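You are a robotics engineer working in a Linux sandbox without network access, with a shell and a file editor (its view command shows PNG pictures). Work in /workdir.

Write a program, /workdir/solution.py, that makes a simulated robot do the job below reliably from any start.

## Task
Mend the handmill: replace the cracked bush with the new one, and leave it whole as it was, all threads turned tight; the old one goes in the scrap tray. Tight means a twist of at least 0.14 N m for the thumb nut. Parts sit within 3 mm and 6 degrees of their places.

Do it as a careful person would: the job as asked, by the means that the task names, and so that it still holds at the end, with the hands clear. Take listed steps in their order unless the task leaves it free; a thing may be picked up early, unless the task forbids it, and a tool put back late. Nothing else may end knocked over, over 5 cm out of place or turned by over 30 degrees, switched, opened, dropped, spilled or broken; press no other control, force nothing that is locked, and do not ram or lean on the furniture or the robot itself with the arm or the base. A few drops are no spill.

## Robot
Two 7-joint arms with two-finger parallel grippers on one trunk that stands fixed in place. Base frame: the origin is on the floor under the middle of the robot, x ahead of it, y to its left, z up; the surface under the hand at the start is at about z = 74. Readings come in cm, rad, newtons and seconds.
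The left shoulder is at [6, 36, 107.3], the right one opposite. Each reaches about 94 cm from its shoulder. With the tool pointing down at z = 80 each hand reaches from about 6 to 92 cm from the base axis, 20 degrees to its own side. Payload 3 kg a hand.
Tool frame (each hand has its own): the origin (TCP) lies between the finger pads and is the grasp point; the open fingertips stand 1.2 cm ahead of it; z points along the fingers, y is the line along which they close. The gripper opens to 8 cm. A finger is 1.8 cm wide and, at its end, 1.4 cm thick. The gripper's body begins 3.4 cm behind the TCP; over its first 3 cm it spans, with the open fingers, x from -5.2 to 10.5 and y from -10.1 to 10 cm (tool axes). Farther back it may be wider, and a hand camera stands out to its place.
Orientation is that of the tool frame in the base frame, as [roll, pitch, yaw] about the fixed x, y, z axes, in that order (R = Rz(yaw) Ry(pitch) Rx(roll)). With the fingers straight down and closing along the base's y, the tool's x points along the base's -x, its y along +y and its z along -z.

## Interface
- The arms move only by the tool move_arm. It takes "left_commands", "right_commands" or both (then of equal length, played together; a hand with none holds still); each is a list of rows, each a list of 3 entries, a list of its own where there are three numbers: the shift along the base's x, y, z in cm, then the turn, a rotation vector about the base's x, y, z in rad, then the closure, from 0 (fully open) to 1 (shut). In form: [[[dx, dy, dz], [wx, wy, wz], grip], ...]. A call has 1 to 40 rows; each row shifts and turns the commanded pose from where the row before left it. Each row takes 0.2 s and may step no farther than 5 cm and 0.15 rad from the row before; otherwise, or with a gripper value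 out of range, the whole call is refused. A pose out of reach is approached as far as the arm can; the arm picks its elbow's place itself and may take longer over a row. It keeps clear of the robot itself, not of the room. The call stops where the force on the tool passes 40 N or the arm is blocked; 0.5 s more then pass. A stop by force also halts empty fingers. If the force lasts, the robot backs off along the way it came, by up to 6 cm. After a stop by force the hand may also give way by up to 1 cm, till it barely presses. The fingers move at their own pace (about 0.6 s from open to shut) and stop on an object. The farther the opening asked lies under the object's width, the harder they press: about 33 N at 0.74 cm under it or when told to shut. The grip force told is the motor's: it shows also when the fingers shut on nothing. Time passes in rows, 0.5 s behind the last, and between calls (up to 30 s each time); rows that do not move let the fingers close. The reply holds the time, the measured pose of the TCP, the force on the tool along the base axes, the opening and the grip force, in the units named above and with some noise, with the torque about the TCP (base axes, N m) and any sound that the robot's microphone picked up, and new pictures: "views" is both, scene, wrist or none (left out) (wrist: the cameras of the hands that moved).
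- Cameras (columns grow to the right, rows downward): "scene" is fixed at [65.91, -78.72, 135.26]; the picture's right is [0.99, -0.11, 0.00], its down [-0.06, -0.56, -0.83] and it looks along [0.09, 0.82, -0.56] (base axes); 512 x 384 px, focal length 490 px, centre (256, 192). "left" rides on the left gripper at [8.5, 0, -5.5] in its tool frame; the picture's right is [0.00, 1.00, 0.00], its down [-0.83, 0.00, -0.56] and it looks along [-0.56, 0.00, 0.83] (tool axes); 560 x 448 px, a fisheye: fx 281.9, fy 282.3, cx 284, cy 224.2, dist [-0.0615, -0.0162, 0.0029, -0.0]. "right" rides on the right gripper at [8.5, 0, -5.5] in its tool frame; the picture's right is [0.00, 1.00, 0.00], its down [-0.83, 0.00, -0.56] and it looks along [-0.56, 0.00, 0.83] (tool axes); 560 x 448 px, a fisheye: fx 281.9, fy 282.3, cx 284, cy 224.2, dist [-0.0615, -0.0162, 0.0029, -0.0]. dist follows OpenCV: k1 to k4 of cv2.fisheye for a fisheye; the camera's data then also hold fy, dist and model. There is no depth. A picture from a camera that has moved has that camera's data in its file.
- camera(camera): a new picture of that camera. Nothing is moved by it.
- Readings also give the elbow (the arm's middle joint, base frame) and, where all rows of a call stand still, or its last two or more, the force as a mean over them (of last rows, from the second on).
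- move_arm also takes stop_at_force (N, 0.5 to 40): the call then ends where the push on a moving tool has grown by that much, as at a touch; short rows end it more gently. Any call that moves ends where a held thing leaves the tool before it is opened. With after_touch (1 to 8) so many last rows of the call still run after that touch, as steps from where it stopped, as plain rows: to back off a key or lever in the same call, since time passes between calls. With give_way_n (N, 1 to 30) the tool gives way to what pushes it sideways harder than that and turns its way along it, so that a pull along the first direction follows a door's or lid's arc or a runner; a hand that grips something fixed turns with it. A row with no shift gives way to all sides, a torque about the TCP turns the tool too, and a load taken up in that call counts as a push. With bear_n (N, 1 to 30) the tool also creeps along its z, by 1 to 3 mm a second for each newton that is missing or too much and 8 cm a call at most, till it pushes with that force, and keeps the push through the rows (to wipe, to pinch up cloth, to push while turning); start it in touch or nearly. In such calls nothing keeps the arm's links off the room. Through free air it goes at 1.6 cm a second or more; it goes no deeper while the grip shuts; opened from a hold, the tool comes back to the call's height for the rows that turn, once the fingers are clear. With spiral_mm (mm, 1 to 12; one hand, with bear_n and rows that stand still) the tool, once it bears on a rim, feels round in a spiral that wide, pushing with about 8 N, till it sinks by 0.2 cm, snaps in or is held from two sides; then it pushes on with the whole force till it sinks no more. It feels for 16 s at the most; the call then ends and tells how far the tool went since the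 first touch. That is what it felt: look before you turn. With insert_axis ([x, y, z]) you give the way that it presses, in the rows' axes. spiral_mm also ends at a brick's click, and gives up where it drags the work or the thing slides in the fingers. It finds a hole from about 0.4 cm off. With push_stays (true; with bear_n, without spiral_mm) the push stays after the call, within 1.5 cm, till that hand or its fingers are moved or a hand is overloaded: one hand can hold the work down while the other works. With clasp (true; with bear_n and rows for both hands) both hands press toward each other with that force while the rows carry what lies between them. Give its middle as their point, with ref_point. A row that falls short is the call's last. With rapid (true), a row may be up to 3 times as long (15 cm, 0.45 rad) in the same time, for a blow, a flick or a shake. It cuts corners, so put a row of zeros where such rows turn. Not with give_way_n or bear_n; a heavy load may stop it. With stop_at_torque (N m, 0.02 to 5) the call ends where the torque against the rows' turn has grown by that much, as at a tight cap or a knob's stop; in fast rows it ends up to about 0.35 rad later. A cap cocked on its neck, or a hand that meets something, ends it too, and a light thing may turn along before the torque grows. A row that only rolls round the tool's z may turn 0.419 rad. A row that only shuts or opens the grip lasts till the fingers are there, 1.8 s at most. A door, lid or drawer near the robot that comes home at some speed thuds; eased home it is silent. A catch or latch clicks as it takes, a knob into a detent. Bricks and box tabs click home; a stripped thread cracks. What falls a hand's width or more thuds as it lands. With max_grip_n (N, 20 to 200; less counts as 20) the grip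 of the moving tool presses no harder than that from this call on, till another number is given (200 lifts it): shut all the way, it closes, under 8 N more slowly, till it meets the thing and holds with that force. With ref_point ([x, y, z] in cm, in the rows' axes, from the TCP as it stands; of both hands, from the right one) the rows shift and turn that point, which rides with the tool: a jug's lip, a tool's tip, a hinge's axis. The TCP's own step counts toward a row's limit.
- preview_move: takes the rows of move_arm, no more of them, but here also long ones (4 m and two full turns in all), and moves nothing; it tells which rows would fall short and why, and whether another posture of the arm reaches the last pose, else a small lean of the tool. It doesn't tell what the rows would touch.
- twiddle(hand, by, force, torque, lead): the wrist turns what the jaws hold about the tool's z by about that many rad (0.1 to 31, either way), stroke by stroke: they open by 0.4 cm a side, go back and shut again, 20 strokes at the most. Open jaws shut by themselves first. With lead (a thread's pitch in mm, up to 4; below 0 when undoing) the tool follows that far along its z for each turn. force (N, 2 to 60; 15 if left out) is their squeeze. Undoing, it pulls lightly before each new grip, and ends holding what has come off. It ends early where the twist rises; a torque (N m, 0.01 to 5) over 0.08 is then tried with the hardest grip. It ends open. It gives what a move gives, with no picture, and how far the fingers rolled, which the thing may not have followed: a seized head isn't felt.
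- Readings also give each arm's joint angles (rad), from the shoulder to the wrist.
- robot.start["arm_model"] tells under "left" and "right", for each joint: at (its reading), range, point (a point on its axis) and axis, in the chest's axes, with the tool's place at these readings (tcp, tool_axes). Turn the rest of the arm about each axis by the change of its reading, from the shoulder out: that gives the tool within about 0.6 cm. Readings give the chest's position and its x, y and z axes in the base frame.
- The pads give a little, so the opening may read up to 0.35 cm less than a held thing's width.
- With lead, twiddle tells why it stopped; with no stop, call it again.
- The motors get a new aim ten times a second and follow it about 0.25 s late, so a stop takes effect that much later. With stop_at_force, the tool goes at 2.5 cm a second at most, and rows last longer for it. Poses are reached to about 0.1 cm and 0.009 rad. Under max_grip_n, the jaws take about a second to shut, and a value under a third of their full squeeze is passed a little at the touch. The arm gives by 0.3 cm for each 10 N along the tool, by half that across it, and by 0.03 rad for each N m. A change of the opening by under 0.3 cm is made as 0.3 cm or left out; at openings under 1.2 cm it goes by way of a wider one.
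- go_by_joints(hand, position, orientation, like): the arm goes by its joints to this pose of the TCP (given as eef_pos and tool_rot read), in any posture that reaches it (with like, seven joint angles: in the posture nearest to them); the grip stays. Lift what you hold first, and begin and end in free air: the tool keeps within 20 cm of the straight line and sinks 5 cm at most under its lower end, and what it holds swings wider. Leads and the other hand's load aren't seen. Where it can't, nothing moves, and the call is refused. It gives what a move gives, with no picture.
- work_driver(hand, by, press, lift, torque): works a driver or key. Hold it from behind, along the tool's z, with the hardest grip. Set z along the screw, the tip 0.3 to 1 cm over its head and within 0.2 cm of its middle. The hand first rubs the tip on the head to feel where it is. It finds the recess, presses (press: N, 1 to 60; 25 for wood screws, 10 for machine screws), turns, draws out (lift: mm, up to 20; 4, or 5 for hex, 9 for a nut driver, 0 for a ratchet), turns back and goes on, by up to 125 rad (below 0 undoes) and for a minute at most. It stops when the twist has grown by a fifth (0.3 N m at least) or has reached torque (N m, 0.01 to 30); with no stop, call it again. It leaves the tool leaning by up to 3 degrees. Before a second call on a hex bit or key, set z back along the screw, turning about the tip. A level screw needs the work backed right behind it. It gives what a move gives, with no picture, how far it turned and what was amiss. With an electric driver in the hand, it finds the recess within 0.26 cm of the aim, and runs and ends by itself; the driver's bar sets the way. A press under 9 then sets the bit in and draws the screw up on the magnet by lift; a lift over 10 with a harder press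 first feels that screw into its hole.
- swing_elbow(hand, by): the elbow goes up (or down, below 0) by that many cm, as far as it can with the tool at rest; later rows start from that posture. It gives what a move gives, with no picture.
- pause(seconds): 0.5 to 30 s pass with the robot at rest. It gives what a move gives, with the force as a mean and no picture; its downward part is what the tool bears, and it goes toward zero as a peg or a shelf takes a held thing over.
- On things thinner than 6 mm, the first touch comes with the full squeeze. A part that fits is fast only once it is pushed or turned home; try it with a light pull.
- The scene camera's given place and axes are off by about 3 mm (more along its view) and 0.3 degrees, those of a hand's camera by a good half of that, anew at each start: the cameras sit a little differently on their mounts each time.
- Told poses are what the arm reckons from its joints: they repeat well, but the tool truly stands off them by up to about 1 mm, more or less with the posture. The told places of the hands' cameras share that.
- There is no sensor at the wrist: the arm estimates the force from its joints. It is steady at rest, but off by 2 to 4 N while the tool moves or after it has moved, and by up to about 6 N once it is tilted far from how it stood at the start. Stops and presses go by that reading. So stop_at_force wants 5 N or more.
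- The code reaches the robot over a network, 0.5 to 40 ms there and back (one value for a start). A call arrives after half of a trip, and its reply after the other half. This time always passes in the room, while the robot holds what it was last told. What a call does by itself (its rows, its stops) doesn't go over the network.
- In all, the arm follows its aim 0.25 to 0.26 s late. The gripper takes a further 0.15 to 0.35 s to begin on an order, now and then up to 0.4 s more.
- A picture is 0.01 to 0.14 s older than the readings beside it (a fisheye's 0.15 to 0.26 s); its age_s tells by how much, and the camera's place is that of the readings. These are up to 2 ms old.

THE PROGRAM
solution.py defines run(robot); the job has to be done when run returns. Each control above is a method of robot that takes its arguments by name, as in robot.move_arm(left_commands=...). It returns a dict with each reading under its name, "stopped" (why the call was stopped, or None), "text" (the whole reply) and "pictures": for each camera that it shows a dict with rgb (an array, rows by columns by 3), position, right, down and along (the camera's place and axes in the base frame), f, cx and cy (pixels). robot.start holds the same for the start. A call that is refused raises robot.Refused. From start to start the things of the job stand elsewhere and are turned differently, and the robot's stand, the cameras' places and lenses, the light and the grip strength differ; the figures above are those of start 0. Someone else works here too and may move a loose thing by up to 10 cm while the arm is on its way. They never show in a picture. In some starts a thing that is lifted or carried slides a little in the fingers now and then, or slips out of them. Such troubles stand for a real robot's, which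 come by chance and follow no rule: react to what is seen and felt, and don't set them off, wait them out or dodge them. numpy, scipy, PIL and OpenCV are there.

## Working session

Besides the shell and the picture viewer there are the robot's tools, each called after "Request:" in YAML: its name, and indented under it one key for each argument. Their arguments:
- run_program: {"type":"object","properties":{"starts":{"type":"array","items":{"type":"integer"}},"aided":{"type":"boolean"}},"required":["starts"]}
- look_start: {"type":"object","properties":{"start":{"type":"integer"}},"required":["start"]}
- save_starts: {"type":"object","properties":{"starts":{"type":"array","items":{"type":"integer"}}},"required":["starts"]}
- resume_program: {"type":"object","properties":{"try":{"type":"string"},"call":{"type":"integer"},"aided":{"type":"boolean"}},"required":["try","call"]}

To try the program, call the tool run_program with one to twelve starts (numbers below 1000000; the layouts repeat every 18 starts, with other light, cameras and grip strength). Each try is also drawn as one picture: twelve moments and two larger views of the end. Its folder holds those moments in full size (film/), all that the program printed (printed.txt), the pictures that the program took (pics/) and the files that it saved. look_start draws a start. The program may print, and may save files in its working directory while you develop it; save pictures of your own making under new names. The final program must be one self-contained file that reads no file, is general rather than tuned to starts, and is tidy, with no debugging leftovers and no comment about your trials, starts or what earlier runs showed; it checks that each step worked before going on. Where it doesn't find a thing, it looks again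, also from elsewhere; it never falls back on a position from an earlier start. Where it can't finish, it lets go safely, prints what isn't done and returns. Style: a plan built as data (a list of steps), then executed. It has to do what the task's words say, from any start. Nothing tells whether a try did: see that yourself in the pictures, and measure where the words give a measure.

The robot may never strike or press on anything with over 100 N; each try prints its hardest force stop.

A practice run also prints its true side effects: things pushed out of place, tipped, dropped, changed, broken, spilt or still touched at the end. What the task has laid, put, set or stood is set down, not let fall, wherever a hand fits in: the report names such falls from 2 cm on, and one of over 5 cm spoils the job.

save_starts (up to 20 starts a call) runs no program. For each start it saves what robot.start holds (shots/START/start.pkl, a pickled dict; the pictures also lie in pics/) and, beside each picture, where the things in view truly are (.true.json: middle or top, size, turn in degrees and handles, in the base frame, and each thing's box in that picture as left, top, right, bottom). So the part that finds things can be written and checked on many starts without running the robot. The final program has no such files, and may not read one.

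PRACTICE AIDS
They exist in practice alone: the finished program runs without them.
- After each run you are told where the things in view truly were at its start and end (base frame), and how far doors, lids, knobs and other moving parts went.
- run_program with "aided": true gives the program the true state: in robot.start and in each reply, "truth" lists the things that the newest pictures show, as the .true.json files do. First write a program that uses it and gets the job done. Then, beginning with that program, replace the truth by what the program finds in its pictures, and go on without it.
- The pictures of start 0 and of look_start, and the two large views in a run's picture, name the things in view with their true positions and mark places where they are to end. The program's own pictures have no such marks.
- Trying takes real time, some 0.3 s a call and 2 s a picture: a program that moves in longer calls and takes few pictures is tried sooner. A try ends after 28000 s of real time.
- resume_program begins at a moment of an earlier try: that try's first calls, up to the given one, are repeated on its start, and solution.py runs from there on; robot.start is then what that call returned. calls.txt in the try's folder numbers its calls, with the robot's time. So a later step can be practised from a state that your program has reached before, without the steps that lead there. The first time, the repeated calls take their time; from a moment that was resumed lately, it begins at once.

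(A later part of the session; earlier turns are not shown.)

```bash
cd /workdir && cat src/a_shapes.py src/b_view.py src/c_find.py
```

```text
"""Mends the handmill: swaps its cracked bush for the new one and puts it together again.

Lengths are in cm and angles in degrees. Parts are found by their colours, then measured by
fitting the edges of their shapes to pictures from the hand cameras.
"""
import functools
import itertools
import math
from collections import namedtuple

import cv2
import numpy as np
from scipy import ndimage
from scipy.spatial.transform import Rotation

TABLE = 74.0
UP = np.array([0.0, 0.0, 1.0])


# ---------------------------------------------------------------- geometry

def unit(v):
    return v / np.maximum(np.linalg.norm(v, axis=-1, keepdims=True), 1e-9)


def wrap(angle):
    return (angle + 180.0) % 360.0 - 180.0


def heading(v):
    return math.degrees(math.atan2(v[1], v[0]))


def towards(angle):
    return np.array([math.cos(math.radians(angle)), math.sin(math.radians(angle)), 0.0])


def angle_between(a, b):
    return math.degrees(math.acos(np.clip(unit(a) @ unit(b), -1.0, 1.0)))


def turn(vector):
    return Rotation.from_rotvec(vector, degrees=True).as_matrix()


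def yawed(angle):
    c, s = math.cos(math.radians(angle)), math.sin(math.radians(angle))
    return np.array([[c, -s, 0.0], [s, c, 0.0], [0.0, 0.0, 1.0]])


def turn_onto(a, b):
    """The shortest turn that takes direction a to direction b."""
    axis = np.cross(a, b)
    return turn(angle_between(a, b) * (unit(axis) if np.linalg.norm(axis) > 1e-6 else np.eye(3)[0]))


def frame(origin=(0, 0, 0), axes=np.eye(3)):
    pose = np.eye(4)
    pose[:3, :3], pose[:3, 3] = axes, origin
    return pose


def inverse(pose):
    return frame(-pose[:3, :3].T @ pose[:3, 3], pose[:3, :3].T)


def apply(pose, points):
    return np.asarray(points, float) @ pose[:3, :3].T + pose[:3, 3]


def lean(pose):
    """How far a pose's z axis stands off the vertical."""
    return angle_between(pose[:3, 2], UP)


def level_distance(a, b):
    return np.linalg.norm((np.asarray(a) - b)[..., :2], axis=-1)


def grid(reach, step):
    """Level offsets that fill a disc."""
    ticks = np.arange(-round(reach / step), round(reach / step) + 1) * step
    return np.array([(x, y, 0.0) for x in ticks for y in ticks if math.hypot(x, y) <= reach + 1e-6])


# ---------------------------------------------------------------- shapes

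class Solid:
    """An upright drum (one half width) or block (two) in the frame of a part."""

    def __init__(self, half, low, high, x=0.0, y=0.0):
        self.round = np.isscalar(half)
        self.half = np.append(np.broadcast_to(half, 2), (high - low) / 2)
        self.middle = np.array([x, y, (low + high) / 2])

    def distance(self, points):
        q = np.abs(points - self.middle)
        if self.round:
            q = np.stack([np.hypot(q[:, 0], q[:, 1]), q[:, 2]], 1) - self.half[1:]
        else:
            q = q - self.half
        return np.linalg.norm(np.maximum(q, 0), axis=1) + np.minimum(q.max(axis=1), 0)

    def hides(self, eye, points, shrink):
        """Which of the points lie behind this solid as seen from the eye."""
        half, start = self.half - shrink, eye - self.middle
        ray = points - eye + 1e-9
        ends = np.sort([(-half - start) / ray, (half - start) / ray], axis=0)
        enter, leave = ends[0].max(axis=1), ends[1].min(axis=1)
        if self.round:
            a, b = (ray[:, :2] ** 2).sum(axis=1), ray[:, :2] @ start[:2]
            root = np.sqrt(np.maximum(b * b - a * (start[:2] @ start[:2] - half[0] ** 2), 0))
            enter, leave = np.maximum(enter, (-b - root) / a), np.minimum(leave, (-b + root) / a)
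        return np.maximum(enter, 0) < np.minimum(leave, 1)

    def lowest(self, pose):
        slope = np.abs(pose[2, :3])
        if self.round:
            slope = np.array([math.hypot(*slope[:2]), 0.0, slope[2]])
        return apply(pose, self.middle)[2] - slope @ self.half

    def skin(self, step=0.6):
        ticks = [np.linspace(-h, h, int(2 * h / step) + 2) for h in self.half]
        q = np.array(list(itertools.product(*ticks)))
        q = q[np.isclose(np.abs(q), self.half).any(axis=1)]
        if self.round:
            radius = np.abs(q[:, :2]).max(axis=1, keepdims=True)
            q[:, :2] = unit(q[:, :2]) * radius
        return q + self.middle


def ring(radius, z, shade=0, x=0.0):
    """Edge points of a circle: rows of place, direction and shade (1: darker inside, 0: either)."""
    a = np.linspace(0, 2 * math.pi, int(14 + 9 * radius), endpoint=False)
    c, s, zero = np.cos(a), np.sin(a), np.zeros_like(a)
    return np.stack([x + radius * c, radius * s, z + zero, -s, c, zero, shade + zero], 1)


def line(start, end, shade=0):
    start, end = np.array(start, float), np.array(end, float)
    count = int(3 + 2 * np.linalg.norm(end - start))
    return np.array([[*(start + (end - start) * (i + 0.5) / count), *unit(end - start), shade]
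                     for i in range(count)])


def rectangle(half_x, half_y, z, shade=0, corner=0.0):
    sides = [((half_x, corner - half_y), (half_x, half_y - corner)),
             ((half_x - corner, half_y), (corner - half_x, half_y))]
    return np.vstack([line((s * a[0], s * a[1], z), (s * b[0], s * b[1], z), shade)
                      for a, b in sides for s in (1, -1)])


class Shape:
    """A part with its origin under its middle: the solids it fills and the edges it shows."""

    def __init__(self, solids, edges=(), flanks=()):
        self.solids, self.flanks = solids, flanks
        self.fixed_edges = np.vstack(edges) if edges else np.zeros((0, 7))
        self.height = max(s.middle[2] + s.half[2] for s in solids)
        self.middle = solids[0].middle

    def skin(self):
        return np.vstack([s.skin() for s in self.solids] + [self.fixed_edges[:, :3]])

    def lowest(self, pose):
        return min(s.lowest(pose) for s in self.solids)

    def distance(self, points):
        return np.min([s.distance(points) for s in self.solids], axis=0)

    def hides(self, eye, points, shrink=0.0):
        return np.any([s.hides(eye, points, shrink) for s in self.solids], axis=0)

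    def edges(self, eye):
        """The edges that face the eye, with the outlines of the round flanks."""
        found = [self.fixed_edges]
        for radius, low, high, x in self.flanks:
            away = eye[:2] - (x, 0)
            spread = math.degrees(math.acos(min(1.0, radius / max(np.linalg.norm(away), 1e-6))))
            for side in (-spread, spread):
                foot = towards(heading(away) + side) * radius + (x, 0, 0)
                found.append(line(foot + low * UP, foot + high * UP))
        found = np.vstack(found)
        return found[~self.hides(eye, found[:, :3], shrink=0.04)]


PLATEAU = 5.0
NUT_SEAT = 9.9
THREAD_START = 10.7
SPINDLE_TIP = 11.2
PITCH = 0.125
PEG_OFFSET = 4.2
TRAY_FLOOR = 0.4

BED = Shape([Solid(9.0, 0, 3.6), Solid(5.9, 3.6, PLATEAU), Solid(0.4, PLATEAU, SPINDLE_TIP)],
            [ring(8.98, 4.37, 1), ring(8.05, 4.73, 1)])
RUNNER = Shape([Solid(5.45, 0, 4.2), Solid((1.12, 4.17), 4.2, 4.8), Solid(1.05, 4.2, 10.9, x=PEG_OFFSET)],
               [ring(5.57, 3.78), ring(3.06, 4.21, 1), ring(0.435, 4.8), rectangle(1.12, 4.17, 4.8)],
               [(1.05, 4.6, 10.2, PEG_OFFSET)])
RUNNER_STONE = Shape(RUNNER.solids[:1], [ring(5.57, 3.78), ring(3.06, 4.21, 1)])
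RUNNER_WOOD = Shape(RUNNER.solids[1:])
NUT = Shape([Solid(1.43, 0.74, 2.1), Solid(0.95, 0, 0.74)],
            [ring(1.43, 2.1), ring(1.43, 0.74), ring(0.95, 0), ring(0.395, 2.1), ring(0.395, 0)],
            [(1.43, 0.74, 2.1, 0), (0.95, 0, 0.74, 0)])
BUSH = Shape([Solid(1.243, 0, 3.6)],
             [ring(1.243, 3.6), ring(1.243, 0), ring(0.42, 3.6), ring(0.42, 0)],
             [(1.243, 0, 3.6, 0)])
TRAY = Shape([Solid((5.7, 4.2), 0, TRAY_FLOOR)], [rectangle(5.95, 4.46, 2.15, corner=0.8)])
TRAY_BULK = Shape([Solid((6.0, 4.5), 0, 2.2)])
TRAY_OPENING = np.array([(x, y, 2.0) for x in np.linspace(-5.2, 5.2, 14) for y in np.linspace(-3.7, 3.7, 10)])


@functools.lru_cache(maxsize=None)
def hand_shape(gap, whole=True):
    """The gripper in its tool frame; if not whole, only what its own camera can see of it."""
    solids = [Solid((2.0, 10.4), -10.0, -3.35)]
    for side in (1, -1):
        solids += [Solid((0.9, 0.7), -0.8, 1.2, y=side * (gap / 2 + 0.7)),
                   Solid((1.1, 1.2), -3.4, -0.6, y=side * (gap / 2 + 1.4))]
    if whole:
        solids += [Solid((1.8, 1.8), -10.0, -4.5, x=-3.6), Solid((4.7, 2.8), -11.0, -4.7, x=6.5),
                   Solid(6.5, -28.0, -10.0)]
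    return Shape(solids)


# grip: where the fingers take the standing part; seat: its height above the table on the spindle;
# mouth: how far above its foot its bore begins; rests: the leans that it can come to rest in on the
# table; leans: further ones on the uneven mill.
Part = namedtuple('Part', 'shape grip width seat mouth rests leans')
PARTS = {
    'thumb nut': Part(NUT, (0, 0, 1.55), 2.8, THREAD_START, 0.0, (0, 56, 90, 180), (30, 135)),
    'runner': Part(RUNNER, (PEG_OFFSET, 0, 8.2), 2.1, PLATEAU, 3.6, (0,), (12, 24)),
    'cracked bush': Part(BUSH, (0, 0, 3.2), 2.4, PLATEAU, 0.0, (0, 90), (25, 50, 70)),
    'new bush': Part(BUSH, (0, 0, 3.2), 2.4, PLATEAU, 0.0, (0, 90), (25, 50, 70)),
}
SHAPES = {'bed': BED, 'tray': TRAY, **{name: part.shape for name, part in PARTS.items()}}


# ---------------------------------------------------------------- pictures

Thing = namedtuple('Thing', 'shape pose')


class View:
    """A picture and its camera. The mount (a shift and a turn) corrects the camera's told place."""

    def __init__(self, picture, mount=None, hand=None):
        u, _, vt = np.linalg.svd(np.array([picture['right'], picture['down'], picture['along']], float))
        self.told = frame(picture['position'], (u @ vt).T)
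        self.mount = np.zeros(6) if mount is None else mount
        self.hand = hand
        self.focal = np.array([picture['f'], picture.get('fy', picture['f'])])
        self.centre = np.array([picture['cx'], picture['cy']])
        self.fisheye = picture['dist'] if picture.get('model') == 'fisheye' else None
        self.rgb = cv2.GaussianBlur(np.asarray(picture['rgb'], np.float32), (0, 0), 0.7)

    @property
    def pose(self):
        return self.told @ frame(self.mount[:3], turn(self.mount[3:]))

    def project(self, points):
        q = apply(inverse(self.pose), points)
        if self.fisheye is None:
            return q[..., :2] / np.maximum(q[..., 2:], 1e-3) * self.focal + self.centre
        angle = np.minimum(np.arctan2(np.linalg.norm(q[..., :2], axis=-1, keepdims=True), q[..., 2:]), 1.5)
        bent = angle * np.polyval([*self.fisheye[::-1], 1.0], angle ** 2)
        return unit(q[..., :2]) * bent * self.focal + self.centre

    def on_level(self, pixels, height):
        """Where the rays through these pixels meet a level plane."""
        flat = (np.asarray(pixels, float) - self.centre) / self.focal
        if self.fisheye is not None:
            angle = bent = np.linalg.norm(flat, axis=-1, keepdims=True)
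            for _ in range(12):
                angle = np.minimum(bent / np.polyval([*self.fisheye[::-1], 1.0], angle ** 2), 1.5)
            flat = unit(flat) * np.tan(angle)
        rays = np.concatenate([flat, np.ones_like(flat[..., :1])], -1) @ self.pose[:3, :3].T
        return self.pose[:3, 3] + rays * (height - self.pose[2, 3]) / np.minimum(rays[..., 2:], -0.05)

    def shows(self, points, things=()):
        """Which points lie in the picture and behind neither the hand nor one of the things."""
        pixels = self.project(points)
        seen = ((pixels > 3) & (pixels < np.array(self.rgb.shape[1::-1]) - 4)).all(axis=1)
        if self.fisheye is not None:
            seen &= np.linalg.norm((pixels - self.centre) / self.focal, axis=1) < 0.96
        for thing in [*things, *([self.hand] if self.hand else [])]:
            local = inverse(thing.pose)
            seen &= ~thing.shape.hides(apply(local, self.pose[:3, 3]), apply(local, points))
        return seen

    def colours(self, pixels):
        flat = pixels.reshape(-1, 2)
        found = [ndimage.map_coordinates(self.rgb[..., c], flat.T[::-1], order=1, mode='nearest') for c in range(3)]
        return np.stack(found, 1).reshape(*pixels.shape[:-1], 3)


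# ---------------------------------------------------------------- fitting shapes to edges

OPPONENT = np.array([[0.45, 0.4, 0.15], [1.3, -1.3, 0.0], [0.0, 0.7, -0.7]]).T


def contrast(inner, outer, shade):
    """How much of an edge there is between two colours; 1 is a plain one."""
    change = (outer - inner) @ OPPONENT / (0.5 * (outer + inner) @ OPPONENT[:, :1] + 25.0) / 0.12
    return np.where(change[..., 0] * shade >= 0, np.linalg.norm(change, axis=-1), 0.0)


def outline(shape, pose, view, others):
    """The shape's edges that a view shows: places in the shape's frame, normals in the picture, shades."""
    edges = shape.edges(apply(inverse(pose), view.pose[:3, 3]))
    edges = edges[view.shows(apply(pose, edges[:, :3]), others)]
    points = apply(pose, edges[:, :3])
    along = unit(view.project(points + 0.05 * edges[:, 3:6] @ pose[:3, :3].T) - view.project(points))
    return edges[:, :3], np.stack([-along[:, 1], along[:, 0]], 1), edges[:, 6]


def nearest_edges(view, pixels, normals, shades, reach):
    """For each point, how far along its normal the picture's edge lies, and how plain it is."""
    steps = np.arange(-reach - 1.5, reach + 1.6, 0.5)
    aside = np.array([-1.5, 0.0, 1.5])[:, None, None, None] * (normals @ [[0, 1], [-1, 0]])[:, None]
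    colours = view.colours(pixels[:, None] + steps[:, None] * normals[:, None] + aside).mean(axis=0)
    level = np.broadcast_to(colours.mean(axis=1, keepdims=True), colours[:, 4:].shape)
    half = (colours[:, 4:] - colours[:, :-4]) / 2
    strength = contrast(level - half, level + half, shades[:, None])
    before, peak, after, steps = strength[:, :-2], strength[:, 1:-1], strength[:, 2:], steps[3:-3]
    merit = ((peak >= before) & (peak > after)) * np.minimum(peak, 1.5) * np.exp(-(steps / reach) ** 2)
    best = np.arange(len(pixels)), merit.argmax(axis=1)
    bend = np.maximum(2 * peak[best] - before[best] - after[best], 1e-6)
    offsets = steps[best[1]] + 0.25 * np.clip((after[best] - before[best]) / bend, -1, 1)
    return offsets, np.minimum(peak[best], 1.0) * (merit[best] > 0)


def nudged(shape, pose, step):
    """The pose shifted along, and turned about, its own axes through the shape's middle."""
    return pose @ frame(shape.middle + step[:3], turn(step[3:6])) @ frame(-shape.middle)


def fit(shape, pose, views, doubt, others=(), mount_doubt=None, reaches=(6, 4, 3, 2, 2)):
    """Draws a pose onto the edges in the views; returns it with the share of its edges that were met.

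    doubt tells how far the three shifts and three turns may be off. With mount_doubt, the mount
    that the views share is fitted too.
    """
    mount = views[0].mount
    doubt = np.concatenate([doubt, np.zeros(6) if mount_doubt is None else mount_doubt])
    free = np.flatnonzero(doubt)
    state = np.concatenate([np.zeros(6), mount])

    def pixels(trial, seen):
        mount[:] = trial[6:]
        moved = nudged(shape, pose, trial)
        return [view.project(apply(moved, points)) for view, (points, _, _) in zip(views, seen)]

    for reach in reaches:
        seen = [outline(shape, nudged(shape, pose, state), view, others) for view in views]
        normals = np.vstack([s[1] for s in seen])
        if len(normals) < 15:
            return pose, 0.0
        now = pixels(state, seen)
        offsets, plain = np.hstack([nearest_edges(view, at, *s[1:], reach) for view, at, s in zip(views, now, seen)])
        slopes = np.stack([((np.vstack(pixels(state + 0.01 * np.eye(12)[i], seen)) - np.vstack(now)) * normals)
                           .sum(axis=1) / 0.01 for i in free], 1)
        step = np.zeros(len(free))
        for _ in range(6):
            weights = 0.5 * plain ** 2 / (1 + ((offsets - slopes @ step) / (0.25 * reach)) ** 2) ** 2
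            step = np.linalg.solve(slopes.T @ (weights[:, None] * slopes) + np.diag(doubt[free] ** -2.0),
                                   slopes.T @ (weights * offsets) - state[free] / doubt[free] ** 2)
        state[free] += step
        mount[:] = state[6:]
    met = plain * np.exp(-(offsets - slopes @ step) ** 2 / 2)
    return nudged(shape, pose, state), float(met.mean())


def scan(shape, pose, views, shifts, others=(), width=1.5):
    """For each shift of the pose, how plain the edges are that the shape's outline would lie on."""
    total, count = np.zeros(len(shifts)), 0
    for view in views:
        points, normals, shades = outline(shape, pose, view, others)
        pixels = view.project(apply(pose, points) + shifts[:, None])
        strength = contrast(view.colours(pixels - width * normals), view.colours(pixels + width * normals), shades)
        total, count = total + np.minimum(strength / 1.5, 1.0).sum(axis=1), count + len(points)
    return total / max(count, 15)


# ---------------------------------------------------------------- finding things by colour

CELL = 0.5
CELLS = np.stack(np.meshgrid(np.arange(20, 130, CELL), np.arange(-75, 75, CELL), [TABLE], indexing='ij'), -1)[:, :, 0]


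def cell_of(point):
    index = np.round((np.asarray(point)[..., :2] - CELLS[0, 0, :2]) / CELL).astype(int)
    return tuple(np.moveaxis(np.clip(index, 0, np.array(CELLS.shape[:2]) - 1), -1, 0))


def distances(mask):
    """For each cell, how far it is to the nearest marked one."""
    return ndimage.distance_transform_edt(~mask) * CELL if mask.any() else np.full(mask.shape, 999.0)


def solid_part(mask, radius):
    """The mask without its specks and thin strips."""
    return distances(distances(~mask) > radius) <= radius


def largest(mask):
    labels, count = ndimage.label(mask)
    return labels == 1 + np.argmax(np.bincount(labels.ravel())[1:]) if count else mask


def disc_sum(values, radius):
    disc = cv2.getStructuringElement(cv2.MORPH_ELLIPSE, (2 * int(radius / CELL) + 1,) * 2)
    return cv2.filter2D(values.astype(float), -1, disc.astype(float))


def peaks(values, least, apart, most):
    top = (values == ndimage.maximum_filter(values, int(apart / CELL))) & (values > least)
    return sorted(map(tuple, np.argwhere(top)), key=lambda cell: -values[cell])[:most]


def tones(colours):
    """Brightness, redness and yellowness, as logarithms."""
    red, green, blue = np.moveaxis(np.log(colours + 8.0), -1, 0)
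    return np.stack([red, red - green, green - blue], -1)


class Chart:
    """A view laid out over the table's cells, its tones taken against those of the table."""

    def __init__(self, view, height, things=()):
        self.view, self.points = view, CELLS + np.multiply.outer(height, UP)
        flat = self.points.reshape(-1, 3)
        self.seen = view.shows(flat).reshape(CELLS.shape[:2])
        self.open = distances(~view.shows(flat, things).reshape(CELLS.shape[:2])) > 0.8
        colours = view.colours(view.project(self.points))
        found, clipped = tones(colours), colours[..., 0] > 246
        middle = self.open & (np.abs(CELLS[..., 0] - 65) < 25) & (np.abs(CELLS[..., 1]) < 40)
        self.table_tone = np.median(found[middle] if middle.any() else found.reshape(-1, 3), axis=0)
        if (middle & ~clipped).sum() > 0.15 * middle.sum():
            self.table_tone[1] = np.median(found[middle & ~clipped, 1])
        self.bright, self.red, self.yellow = np.moveaxis(found - self.table_tone, -1, 0)
        self.red = np.where(clipped, np.maximum(self.red, 0), self.red)
        bright, red, yellow = (ndimage.gaussian_filter(t, 1.0) for t in (self.bright, self.red, self.yellow))
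        self.foreign = (bright < -1.0) | (np.abs(red) > 0.17) | (yellow < -0.25)
        self.bare = largest(solid_part(self.seen & ~self.foreign & (np.abs(red) < 0.07), 1.5))


def table_top(charts):
    """The cells within the outline of the table."""
    bare = np.any([chart.bare for chart in charts], axis=0)
    top = np.zeros(bare.shape, np.uint8)
    if bare.any():
        cv2.fillConvexPoly(top, cv2.convexHull(np.argwhere(bare)[:, ::-1].astype(np.int32)), 1)
    return top > 0


def clutter(charts, table):
    """The cells under and behind large things that are no part of the job, and no mere shadows."""
    bare, shown, foreign = np.any([(chart.bare, chart.open, chart.open & chart.foreign) for chart in charts], axis=0)
    labels, count = ndimage.label(solid_part(shown & ~bare & table, 2.5))
    return np.isin(labels, [label for label in range(1, count + 1) if foreign[labels == label].mean() > 0.35])


def dark_rounds(charts, allowed):
    """Places of discs as wide as the bed stone that are darker than the bare table around them."""
    merit = 0.0
    for chart in charts:
        bare, light, seen = (disc_sum(values, 15.0) - disc_sum(values, 10.0)
                             for values in (chart.bare, chart.bare * chart.bright, chart.seen))
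        dark = disc_sum(chart.seen * chart.bright, 8.5) / disc_sum(np.ones(allowed.shape), 8.5)
        merit = merit + np.clip(light / np.maximum(bare, 1) - dark, 0, 1) * (bare / np.maximum(seen, 300)) ** 2
    return [CELLS[cell] for cell in peaks(merit * allowed / len(charts), 0.1, 15, 3)]


def red_patch(chart, allowed):
    """The pose of the largest red patch, or None."""
    patch = largest(chart.seen & allowed & (chart.red > 0.4))
    if patch.sum() * CELL ** 2 < 40:
        return None
    corners = cv2.boxPoints(cv2.minAreaRect(CELLS[patch][:, :2].astype(np.float32)))
    long_side = max(corners[1] - corners[0], corners[2] - corners[1], key=np.linalg.norm)
    return frame([*corners.mean(axis=0), TABLE], yawed(heading(long_side)))


def tones_at(view, points):
    """The tones that the view shows at these points, against those of the table."""
    return tones(view.colours(view.project(points))) - Chart(view, 0.0).table_tone


def shows_tray(view, pose, others):
    """Whether the view is red, or pink with glare, wherever it shows the inside of a tray in this pose."""
    points = apply(pose, TRAY_OPENING)
    points = points[view.shows(points, others)]
    return len(points) > 10 and np.mean(tones_at(view, points)[:, 1] > 0.13) > 0.87


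def warm_spots(chart, usable, in_tray):
    """A map of small spots of wood or brass: redder than table and stone, less red than the tray."""
    red = np.where(in_tray, np.median(chart.red[in_tray]) - chart.red - 0.2, chart.red) if in_tray.any() else chart.red
    red = np.where(usable, np.clip(red, -0.03, 0.25), 0.0)
    around = cv2.medianBlur((red * 500 + 100).astype(np.uint8), 27) / 500 - 0.2
    return ndimage.gaussian_filter(np.where(usable, red - around, 0.0), 1.5)


def best_fit(shape, guesses, views, shifts, doubt, others, keep=3, reaches=(5, 3, 2, 2)):
    """Scans each guess over the shifts and fits the likeliest ones; returns the best pose and its share."""
    scanned = []
    for guess in guesses:
        merits = scan(shape, guess, views, shifts, others)
        scanned.append((merits.max(), frame(shifts[merits.argmax()]) @ guess))
    scanned.sort(key=lambda found: -found[0])
    fits = [fit(shape, pose, views, doubt, others, reaches=reaches) for _, pose in scanned[:keep]]
    return max(fits, key=lambda found: found[1])
```

```bash
cd /workdir && cat src/d_arm.py src/e_scene.py
```

```text
# ---------------------------------------------------------------- the arms

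class Trouble(Exception):
    """A step didn't go as planned; it may work when it is begun again."""


@functools.lru_cache(maxsize=20000)
def down(yaw, tilt=0.0, roll=0.0):
    """Tool axes with the fingers down and the camera behind them as seen along yaw; tilt lowers the camera."""
    return yawed(yaw) @ turn([0, -tilt, 0]) @ np.diag([-1.0, 1.0, -1.0]) @ turn([roll, 0, 0])


def raised(pose, height):
    return frame(height * UP) @ pose


def spun(pose, angle):
    return frame(pose[:3, 3], yawed(angle) @ pose[:3, :3])


class Arm:
    """One arm: its readings, the pose it is told to hold, and what it can reach."""

    WRIST_BEHIND, WRIST_ASIDE, WRIST_RADIUS, LENGTH = 20.7, 8.8, 6.2, 71.9
    LOAD_SLIDE = 0.5

    def __init__(self, robot, side):
        self.robot, self.side = robot, side
        self.sign = 1 if side == 'left' else -1
        self.shoulder = np.array([6.0, 36.0 * self.sign, 107.3])
        self.home = frame([40, 44 * self.sign, 108], down(0))
        self.reply = robot.start
        self.aim, self.opening = self.pose, 8.0
        self.easy_posture = self.reading('joint angles')
        self.mount, self.calibrated = np.zeros(6), False

    def reading(self, name):
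        return np.array(self.reply[f'{self.side}_{name}'], float)

    @property
    def pose(self):
        return frame(self.reading('eef_pos'), Rotation.from_euler('xyz', self.reading('tool_rot')).as_matrix())

    @property
    def gap(self):
        return float(self.reading('finger_gap'))

    @property
    def is_home(self):
        return np.allclose(self.aim, self.home, atol=0.1)

    @property
    def is_wound(self):
        """Whether the shoulder's joints have turned far against each other, towards their ends."""
        return abs(self.reading('joint angles')[2]) > 1.3

    def outward(self, tool):
        return heading(tool[:3, 3] - self.shoulder)

    def twist(self, tool):
        """The tool's yaw as an angle from the middle of the last joint's range."""
        return wrap(heading(tool[:3, 1]) - 90 - self.outward(tool) + 45 * self.sign)

    def wrist(self, tool):
        along = tool[:3, 2]
        behind = tool[:3, 3] - self.WRIST_BEHIND * along
        back = self.shoulder - behind
        return behind + self.WRIST_ASIDE * unit(back - (back @ along) * along)

    def reaches(self, tool, spare=0.8):
        stretch = np.linalg.norm(self.wrist(tool) - self.shoulder)
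        return 28 < stretch < self.LENGTH - spare and abs(self.twist(tool)) < 152

    def clearance(self, tool, gap, cloud, load=None, floor=TABLE):
        """The least distance of hand, wrist and forearm from the floor and the cloud's points, or of the load."""
        hand, wrist = hand_shape(round(gap, 1)), self.wrist(tool)
        least = min(hand.lowest(tool), wrist[2] - self.WRIST_RADIUS) - floor
        forearm = unit(self.shoulder - wrist)
        beside = cloud - wrist
        beside -= np.clip(beside @ forearm, 0, 35)[:, None] * forearm
        least = min(least, np.linalg.norm(beside, axis=1).min(initial=99) - self.WRIST_RADIUS)
        near = apply(inverse(tool), cloud)
        near = near[np.abs(near[:, :2]).max(axis=1) < 16]
        if len(near):
            least = min(least, hand.distance(near).min())
        if load:
            least = min(least, load.shape.lowest(tool @ load.pose) - floor - self.LOAD_SLIDE,
                        load.shape.distance(apply(inverse(load.pose), near)).min(initial=99) - self.LOAD_SLIDE)
        return least

    def between(self, start, end, share):
        """A pose on the way from start to end; the hand turns the way its last joint allows."""
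        yaws = [self.twist(tool) + self.outward(tool) - 45 * self.sign for tool in (start, end)]
        first, last = (yawed(-yaw) @ tool[:3, :3] for yaw, tool in zip(yaws, (start, end)))
        slant = turn(share * Rotation.from_matrix(last @ first.T).as_rotvec(degrees=True)) @ first
        place = start[:3, 3] + share * (end[:3, 3] - start[:3, 3])
        return frame(place, yawed(yaws[0] + share * (yaws[1] - yaws[0])) @ slant)

    def way(self, start, end, step=4.0, swing=7.5):
        """Poses from start to end, at most a step and a swing apart."""
        turned = sum(np.degrees(Rotation.from_matrix(a[:3, :3] @ b[:3, :3].T).magnitude()) for a, b in
                     itertools.pairwise(self.between(start, end, share) for share in np.linspace(0, 1, 5)))
        count = max(1, math.ceil(max(np.linalg.norm(end[:3, 3] - start[:3, 3]) / step, turned / swing)))
        return [self.between(start, end, (i + 1) / count) for i in range(count)]

    def rows(self, poses, openings):
        """The rows that lead through the poses, and the pose that the arm is told after them."""
        rows, aim = [], self.aim
        for pose, opening in zip(poses, openings):
            shift = np.round(pose[:3, 3] - aim[:3, 3], 2)
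            swing = np.round(Rotation.from_matrix(pose[:3, :3] @ aim[:3, :3].T).as_rotvec(), 3)
            rows.append([shift.tolist(), swing.tolist(), round(1 - opening / 8, 3)])
            aim = frame(aim[:3, 3] + shift, turn(np.degrees(swing)) @ aim[:3, :3])
        return rows, aim

    def follow(self, poses, openings=None, **options):
        """Moves through the poses; returns why the move was stopped, or None."""
        openings = openings or [self.opening] * len(poses)
        for first in range(0, len(poses), 40):
            rows, aim = self.rows(poses[first:first + 40], openings[first:first + 40])
            try:
                self.reply = self.robot.move_arm(**{f'{self.side}_commands': rows}, **options)
            except self.robot.Refused as refusal:
                raise Trouble('a move was refused: %s' % refusal) from refusal
            self.opening = openings[first + len(rows) - 1]
            short = 'out of reach' in self.reply['text'] or np.linalg.norm((self.pose - aim)[:3, 3]) > 1.5
            stopped = self.reply['stopped'] or ('the arm fell short' if short else None)
            self.aim = self.pose if stopped else aim
            if stopped:
                return stopped
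        return None

    def go(self, pose, step=4.0, swing=7.5, **options):
        return self.follow(self.way(self.aim, pose, step, swing), **options)

    def feel(self, height, force=7.0, step=0.25):
        """Moves straight up or down by this much; returns whether something was touched."""
        return bool(self.go(raised(self.aim, height), step, stop_at_force=force))

    def settle(self, pose, point=(0, 0, 0)):
        """Corrects the aim until the readings show a point of the tool's frame where the pose has it."""
        for gain in (0.8, 0.55, 0.4):
            error = apply(pose, point) - apply(self.pose, point)
            if np.linalg.norm(error[:2]) < 0.06 and abs(error[2]) < 0.12:
                return
            self.go(frame(gain * error) @ self.aim, step=1.0)

    def set_fingers(self, opening):
        self.follow([self.aim], [opening])

    def unwind(self):
        """Goes home by the joints, into an easy posture, if it can. It needs much free air."""
        try:
            self.reply = self.robot.go_by_joints(
                hand=self.side, position=self.home[:3, 3].tolist(), like=self.easy_posture.tolist(),
                orientation=Rotation.from_matrix(self.home[:3, :3]).as_euler('xyz').tolist())
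        except self.robot.Refused:
            return
        self.aim = self.pose if self.reply['stopped'] else self.home

    def previews_well(self, poses):
        """Whether the arm could go through all these poses from where it stands."""
        stops = [pose for start, end in itertools.pairwise([self.aim, *poses]) for pose in self.way(start, end, 30, 40)]
        rows, _ = self.rows(stops, [self.opening] * len(stops))
        try:
            return 'every row is in reach' in self.robot.preview_move(**{f'{self.side}_commands': rows[:40]})['text']
        except self.robot.Refused:
            return False

    def look(self):
        """Lets the hand come to rest and takes a picture with its camera."""
        self.follow([self.aim] * 2, views='wrist')
        picture = self.reply['pictures'].get(self.side) or self.robot.camera(camera=self.side)['pictures'][self.side]
        return View(picture, self.mount, Thing(hand_shape(round(self.gap, 1), False), self.pose))


# ---------------------------------------------------------------- what is known of the table

GOOD_FIT, SURE_FIT = 0.5, 0.65
NO_SHIFT = np.zeros((1, 3))
CLUTTER_HEIGHT = 28.0
CAMERA = np.array([8.5, 0.0, -5.5])


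def resting(shape, axes, place):
    """The pose of a shape that rests with these axes on a level surface, its middle over the place."""
    pose = frame(place - axes @ shape.middle, axes)
    return raised(pose, place[2] - shape.lowest(pose))


def settled(name, pose):
    """The pose that a part comes to rest in when it is let go on a level surface."""
    shape, axis = SHAPES[name], pose[:3, 2]
    slant = min(PARTS[name].rests, key=lambda rest: abs(rest - lean(pose)))
    axes = turn_onto(axis, yawed(heading(axis)) @ turn([0, slant, 0]) @ UP) @ pose[:3, :3]
    return resting(shape, axes, np.array([*apply(pose, shape.middle)[:2], shape.lowest(pose)]))


def flipped(bush):
    """The same bush with its other end taken for its top."""
    return bush @ frame(BUSH.height * UP, turn([180, 0, 0]))


class Scene:
    """The table, and where the things on it were last seen. A part in a hand has no pose here."""

    def __init__(self):
        self.poses, self.missing, self.runner_yaw = {}, set(), None
        self.room = np.zeros(CELLS.shape[:2])
        self.fence = np.zeros((0, 3))

    def forget(self):
        self.poses, self.missing, self.runner_yaw = {}, set(), None

    def things(self, *but):
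        return [Thing(SHAPES[name], pose) for name, pose in self.poses.items()
                if name not in but and name not in self.missing]

    def cloud(self, *but):
        return np.vstack([np.zeros((0, 3))] + [apply(pose, shape.skin) for shape, pose in self.things(*but)])

    def top(self):
        """The height that nothing of the job stands out above."""
        return max(self.cloud()[:, 2].max(initial=TABLE), self.floor())

    def floor(self):
        """How low a hand may go: not among the things while a tall one is missing."""
        return TABLE + (PLATEAU + RUNNER.height + 2.0 if self.missing & {'bed', 'runner'} else 0.0)

    def on_axis(self, height, yaw=0.0):
        return frame(self.poses['bed'][:3, 3] + height * UP, yawed(yaw))

    def in_tray(self, points, margin):
        if 'tray' not in self.poses or 'tray' in self.missing:
            return np.zeros(np.shape(points)[:-1], bool)
        inside = np.abs(apply(inverse(self.poses['tray']), points)[..., :2]) < TRAY_BULK.solids[0].half[:2] - margin
        return inside.all(axis=-1)

    def place_of(self, name):
        """Where a part is: on the spindle, elsewhere on the mill, in the tray or on the table."""
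        pose = self.poses[name]
        middle = apply(pose, SHAPES[name].middle)
        off_axis = level_distance(middle, self.poses['bed'][:3, 3])
        if off_axis < 0.6 and lean(pose) < 10:
            return 'spindle'
        if SHAPES[name].lowest(pose) > TABLE + 2.5 or off_axis < 9:
            return 'mill'
        return 'tray' if self.in_tray(middle, 0.5) else 'table'

    def stack(self):
        return [name for name in PARTS if name in self.poses and self.place_of(name) == 'spindle']

    def ground(self, points):
        """The height above the table of what a small part would lie on at these places."""
        height = TRAY_FLOOR * self.in_tray(points, 0.0)
        off_axis = level_distance(points, self.poses['bed'][:3, 3])
        height = np.select([off_axis < 5.9, off_axis < 9.0], [PLATEAU, 4.2], height)
        if 'runner' in self.poses and 'runner' not in self.missing:
            runner = self.poses['runner'][:3, 3]
            height = np.where(level_distance(points, runner) < 5.4, runner[2] - TABLE + 4.2, height)
        return height

    def put(self, name, pose):
        """Notes a pose; what sits on the bed's spindle goes along with it."""
        if name == 'bed' and name in self.poses:
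            for part in self.stack():
                self.poses[part] = pose @ inverse(self.poses['bed']) @ self.poses[part]
        self.poses[name] = pose
        self.missing.discard(name)

    def chart_table(self, views):
        charts = [Chart(view, 0.0, self.things()) for view in views]
        table = table_top(charts)
        taken = clutter(charts, table) if self.poses else np.zeros(table.shape, bool)
        self.room = distances(taken | ~table)
        border = CELLS[taken & (distances(~taken) < 0.8)][::3]
        self.fence = np.vstack([border + height * UP for height in np.arange(0, CLUTTER_HEIGHT, 2.0)])

    def find_bed(self, views):
        places = dark_rounds([Chart(view, 4.5) for view in views], self.room > 6)
        if not places:
            return None
        return best_fit(BED, [frame(places[0])], views, grid(5, 0.3), [0.5, 0.5, 0, 0, 0, 0], (), reaches=(3, 2))[0]

    def find_tray(self, views):
        patches = [red_patch(Chart(view, 1.5), self.room > 2) for view in views]
        patches = [patch for patch in patches if patch is not None]
        if not patches:
            return None
        pose, share = best_fit(TRAY, patches, views, grid(1.5, 0.3), [1, 1, 0, 0, 0, 8], self.things('tray'))
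        return pose if share > 0.4 else None

    def turn_runner(self, pose, views, doubt):
        """The runner's pose from that of its round stone: finds which way its peg points."""
        guesses = [pose @ frame(axes=yawed(yaw)) for yaw in range(0, 360, 6)]
        return best_fit(RUNNER, guesses, views, NO_SHIFT, doubt, self.things('runner'), keep=4)

    def spots(self, views, name, near):
        """Places that show wood or brass where none is known to be; the plainest and nearest first."""
        height = self.ground(CELLS) + 1.5 if name != 'runner' else np.maximum(self.ground(CELLS), 4.8)
        in_tray = self.in_tray(CELLS, 1.3)
        coloured = [Thing({RUNNER: RUNNER_WOOD, TRAY: TRAY_BULK}.get(shape, shape), pose)
                    for shape, pose in self.things(name) if shape is not BED]
        total, count = 0.0, 0
        for view in views:
            chart = Chart(view, height, self.things(name))
            behind = view.on_level(view.project(chart.points), TABLE).reshape(-1, 3)
            plain = distances(~view.shows(behind, coloured).reshape(in_tray.shape)) > 1.0
            usable = chart.open & (plain | in_tray) & (self.room[cell_of(behind)].reshape(plain.shape) > 2)
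            total, count = total + ndimage.maximum_filter(warm_spots(chart, usable, in_tray), 3), count + usable
        merit = ndimage.gaussian_filter(total / np.maximum(count, 1), 1.0)
        merit *= np.minimum(self.room / 8, 1) / (1 + (level_distance(CELLS, near) / 45) ** 2)
        return [CELLS[cell] + height[cell] * UP for cell in peaks(merit, 0.02, 6, 8)]

    def identify(self, name, place, views):
        """How a part lies that the views show near the place: its pose and the share of its edges met."""
        part, others = PARTS[name], self.things(name)
        shape, reach, step = (RUNNER_STONE, 6.0, 0.35) if name == 'runner' else (part.shape, 1.8, 0.18)
        off_axis = level_distance(place, self.poses['bed'][:3, 3])
        floors = {float(self.ground(place + shift)) for shift in grid(reach, reach)}
        floors |= {floor + 0.6 for floor in floors if floor > 1 and name != 'runner'}
        guesses = [resting(shape, yawed(yaw) @ turn([0, slant, 0]), np.array([*place[:2], TABLE + floor]))
                   for floor in floors for slant in (part.rests + part.leans if floor > 1 else part.rests)
                   for yaw in (range(0, 360, 45 if name == 'runner' else 15) if slant % 180 else [0])]
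        if off_axis < 4 + reach:
            guesses.append(self.on_axis(part.seat))
        doubt = [0.3, 0.3, 0.3, 10, 10, 0]
        pose, share = best_fit(shape, guesses, views, grid(reach, step), doubt, others, keep=8, reaches=(6, 4, 3, 2, 2))
        if shape is BUSH and lean(pose) > 90:
            pose = flipped(pose)
        return self.turn_runner(pose, views, [0.2, 0.2, 0.2, 3, 3, 4]) if name == 'runner' else (pose, share)

    def levelled(self, name, pose):
        """The pose set upright on what it stands on, where it nearly is so."""
        foot = pose[:3, 3]
        on_axis = level_distance(foot, self.poses['bed'][:3, 3]) < 0.6
        height = TABLE + (PARTS[name].seat if on_axis else self.ground(foot) * (name != 'runner'))
        if lean(pose) < 6 and abs(foot[2] - height) < 0.3:
            return frame([*foot[:2], height], turn_onto(pose[:3, 2], UP) @ pose[:3, :3])
        return pose

    def measure(self, name, view, others=()):
        """The pose of a thing that is about where it was, and the share of its edges met."""
        pose = self.poses[name]
        slant = 0 if lean(pose) < 0.5 else 4
        doubt = [0.3, 0.3, 0.2 * bool(slant), slant, slant, 4 * (name in ('runner', 'tray'))]
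        others = [*self.things(name), *others]
        pose, share = best_fit(SHAPES[name], [pose], [view], grid(1.0, 0.125), doubt, others)
        return pose, float(shows_tray(view, pose, others)) if name == 'tray' else share

    def is_credible(self, name, pose, views):
        """Whether the part is well seen, lies inside no other thing, and has its own colour."""
        middle, others = apply(pose, SHAPES[name].middle), self.things(name)
        if sum(len(outline(SHAPES[name], pose, view, others)[0]) for view in views) < 40:
            return False
        if level_distance(middle, self.poses['bed'][:3, 3]) > 2 and any(
                shape.distance(apply(inverse(at), [middle]))[0] < 0.3 for shape, at in others):
            return False
        if name == 'runner':
            return True
        points = [points[view.shows(points, others)] for view in views for points in [middle + grid(0.9, 0.3)]]
        found = np.vstack([tones_at(view, shown) for view, shown in zip(views, points)])
        bright, red, _ = np.median(found, axis=0) if len(found) else np.zeros(3)
        return red > 0.06 and (name == 'thumb nut' or (bright - 4 * red < -1.55) == (name == 'cracked bush'))

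    def free_spots(self, name, start, shoulders):
        """Places on the bare table to set a part down at: (cost, place), the best first."""
        places = CELLS[::4, ::4].reshape(-1, 3)
        room, radius = self.room[cell_of(places)], SHAPES[name].solids[0].half[0]
        cost = 0.5 * level_distance(places, start) + 1.5 * np.maximum(20 - room, 0) + 999 * (room < 9)
        for other, pose in self.poses.items():
            if other == name or (other in PARTS and self.place_of(other) != 'table'):
                continue
            reach = radius + SHAPES[other].solids[0].half[0] + 10 * (other in self.missing)
            rim = level_distance(places, pose[:3, 3]) - reach
            cost += 1.5 * np.maximum(12 - rim, 0) + 999 * (rim < 4)
            if level_distance(start, pose[:3, 3]) > reach + 3:
                passing = np.min([level_distance(start + share * (places - start), pose[:3, 3])
                                  for share in np.linspace(0, 1, 12)], axis=0)
                cost += 3 * np.clip(reach + 3 - passing, 0, 5)
        for shoulder in shoulders:
            cost += 1.5 * np.maximum(np.abs(level_distance(places, shoulder) - 60) - 12, 0)
        chosen = []
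        for i in np.argsort(cost)[:150]:
            if cost[i] < 999 and all(level_distance(places[i], place) > 5 for _, place in chosen):
                chosen.append((cost[i], places[i]))
        return chosen[:8]
```

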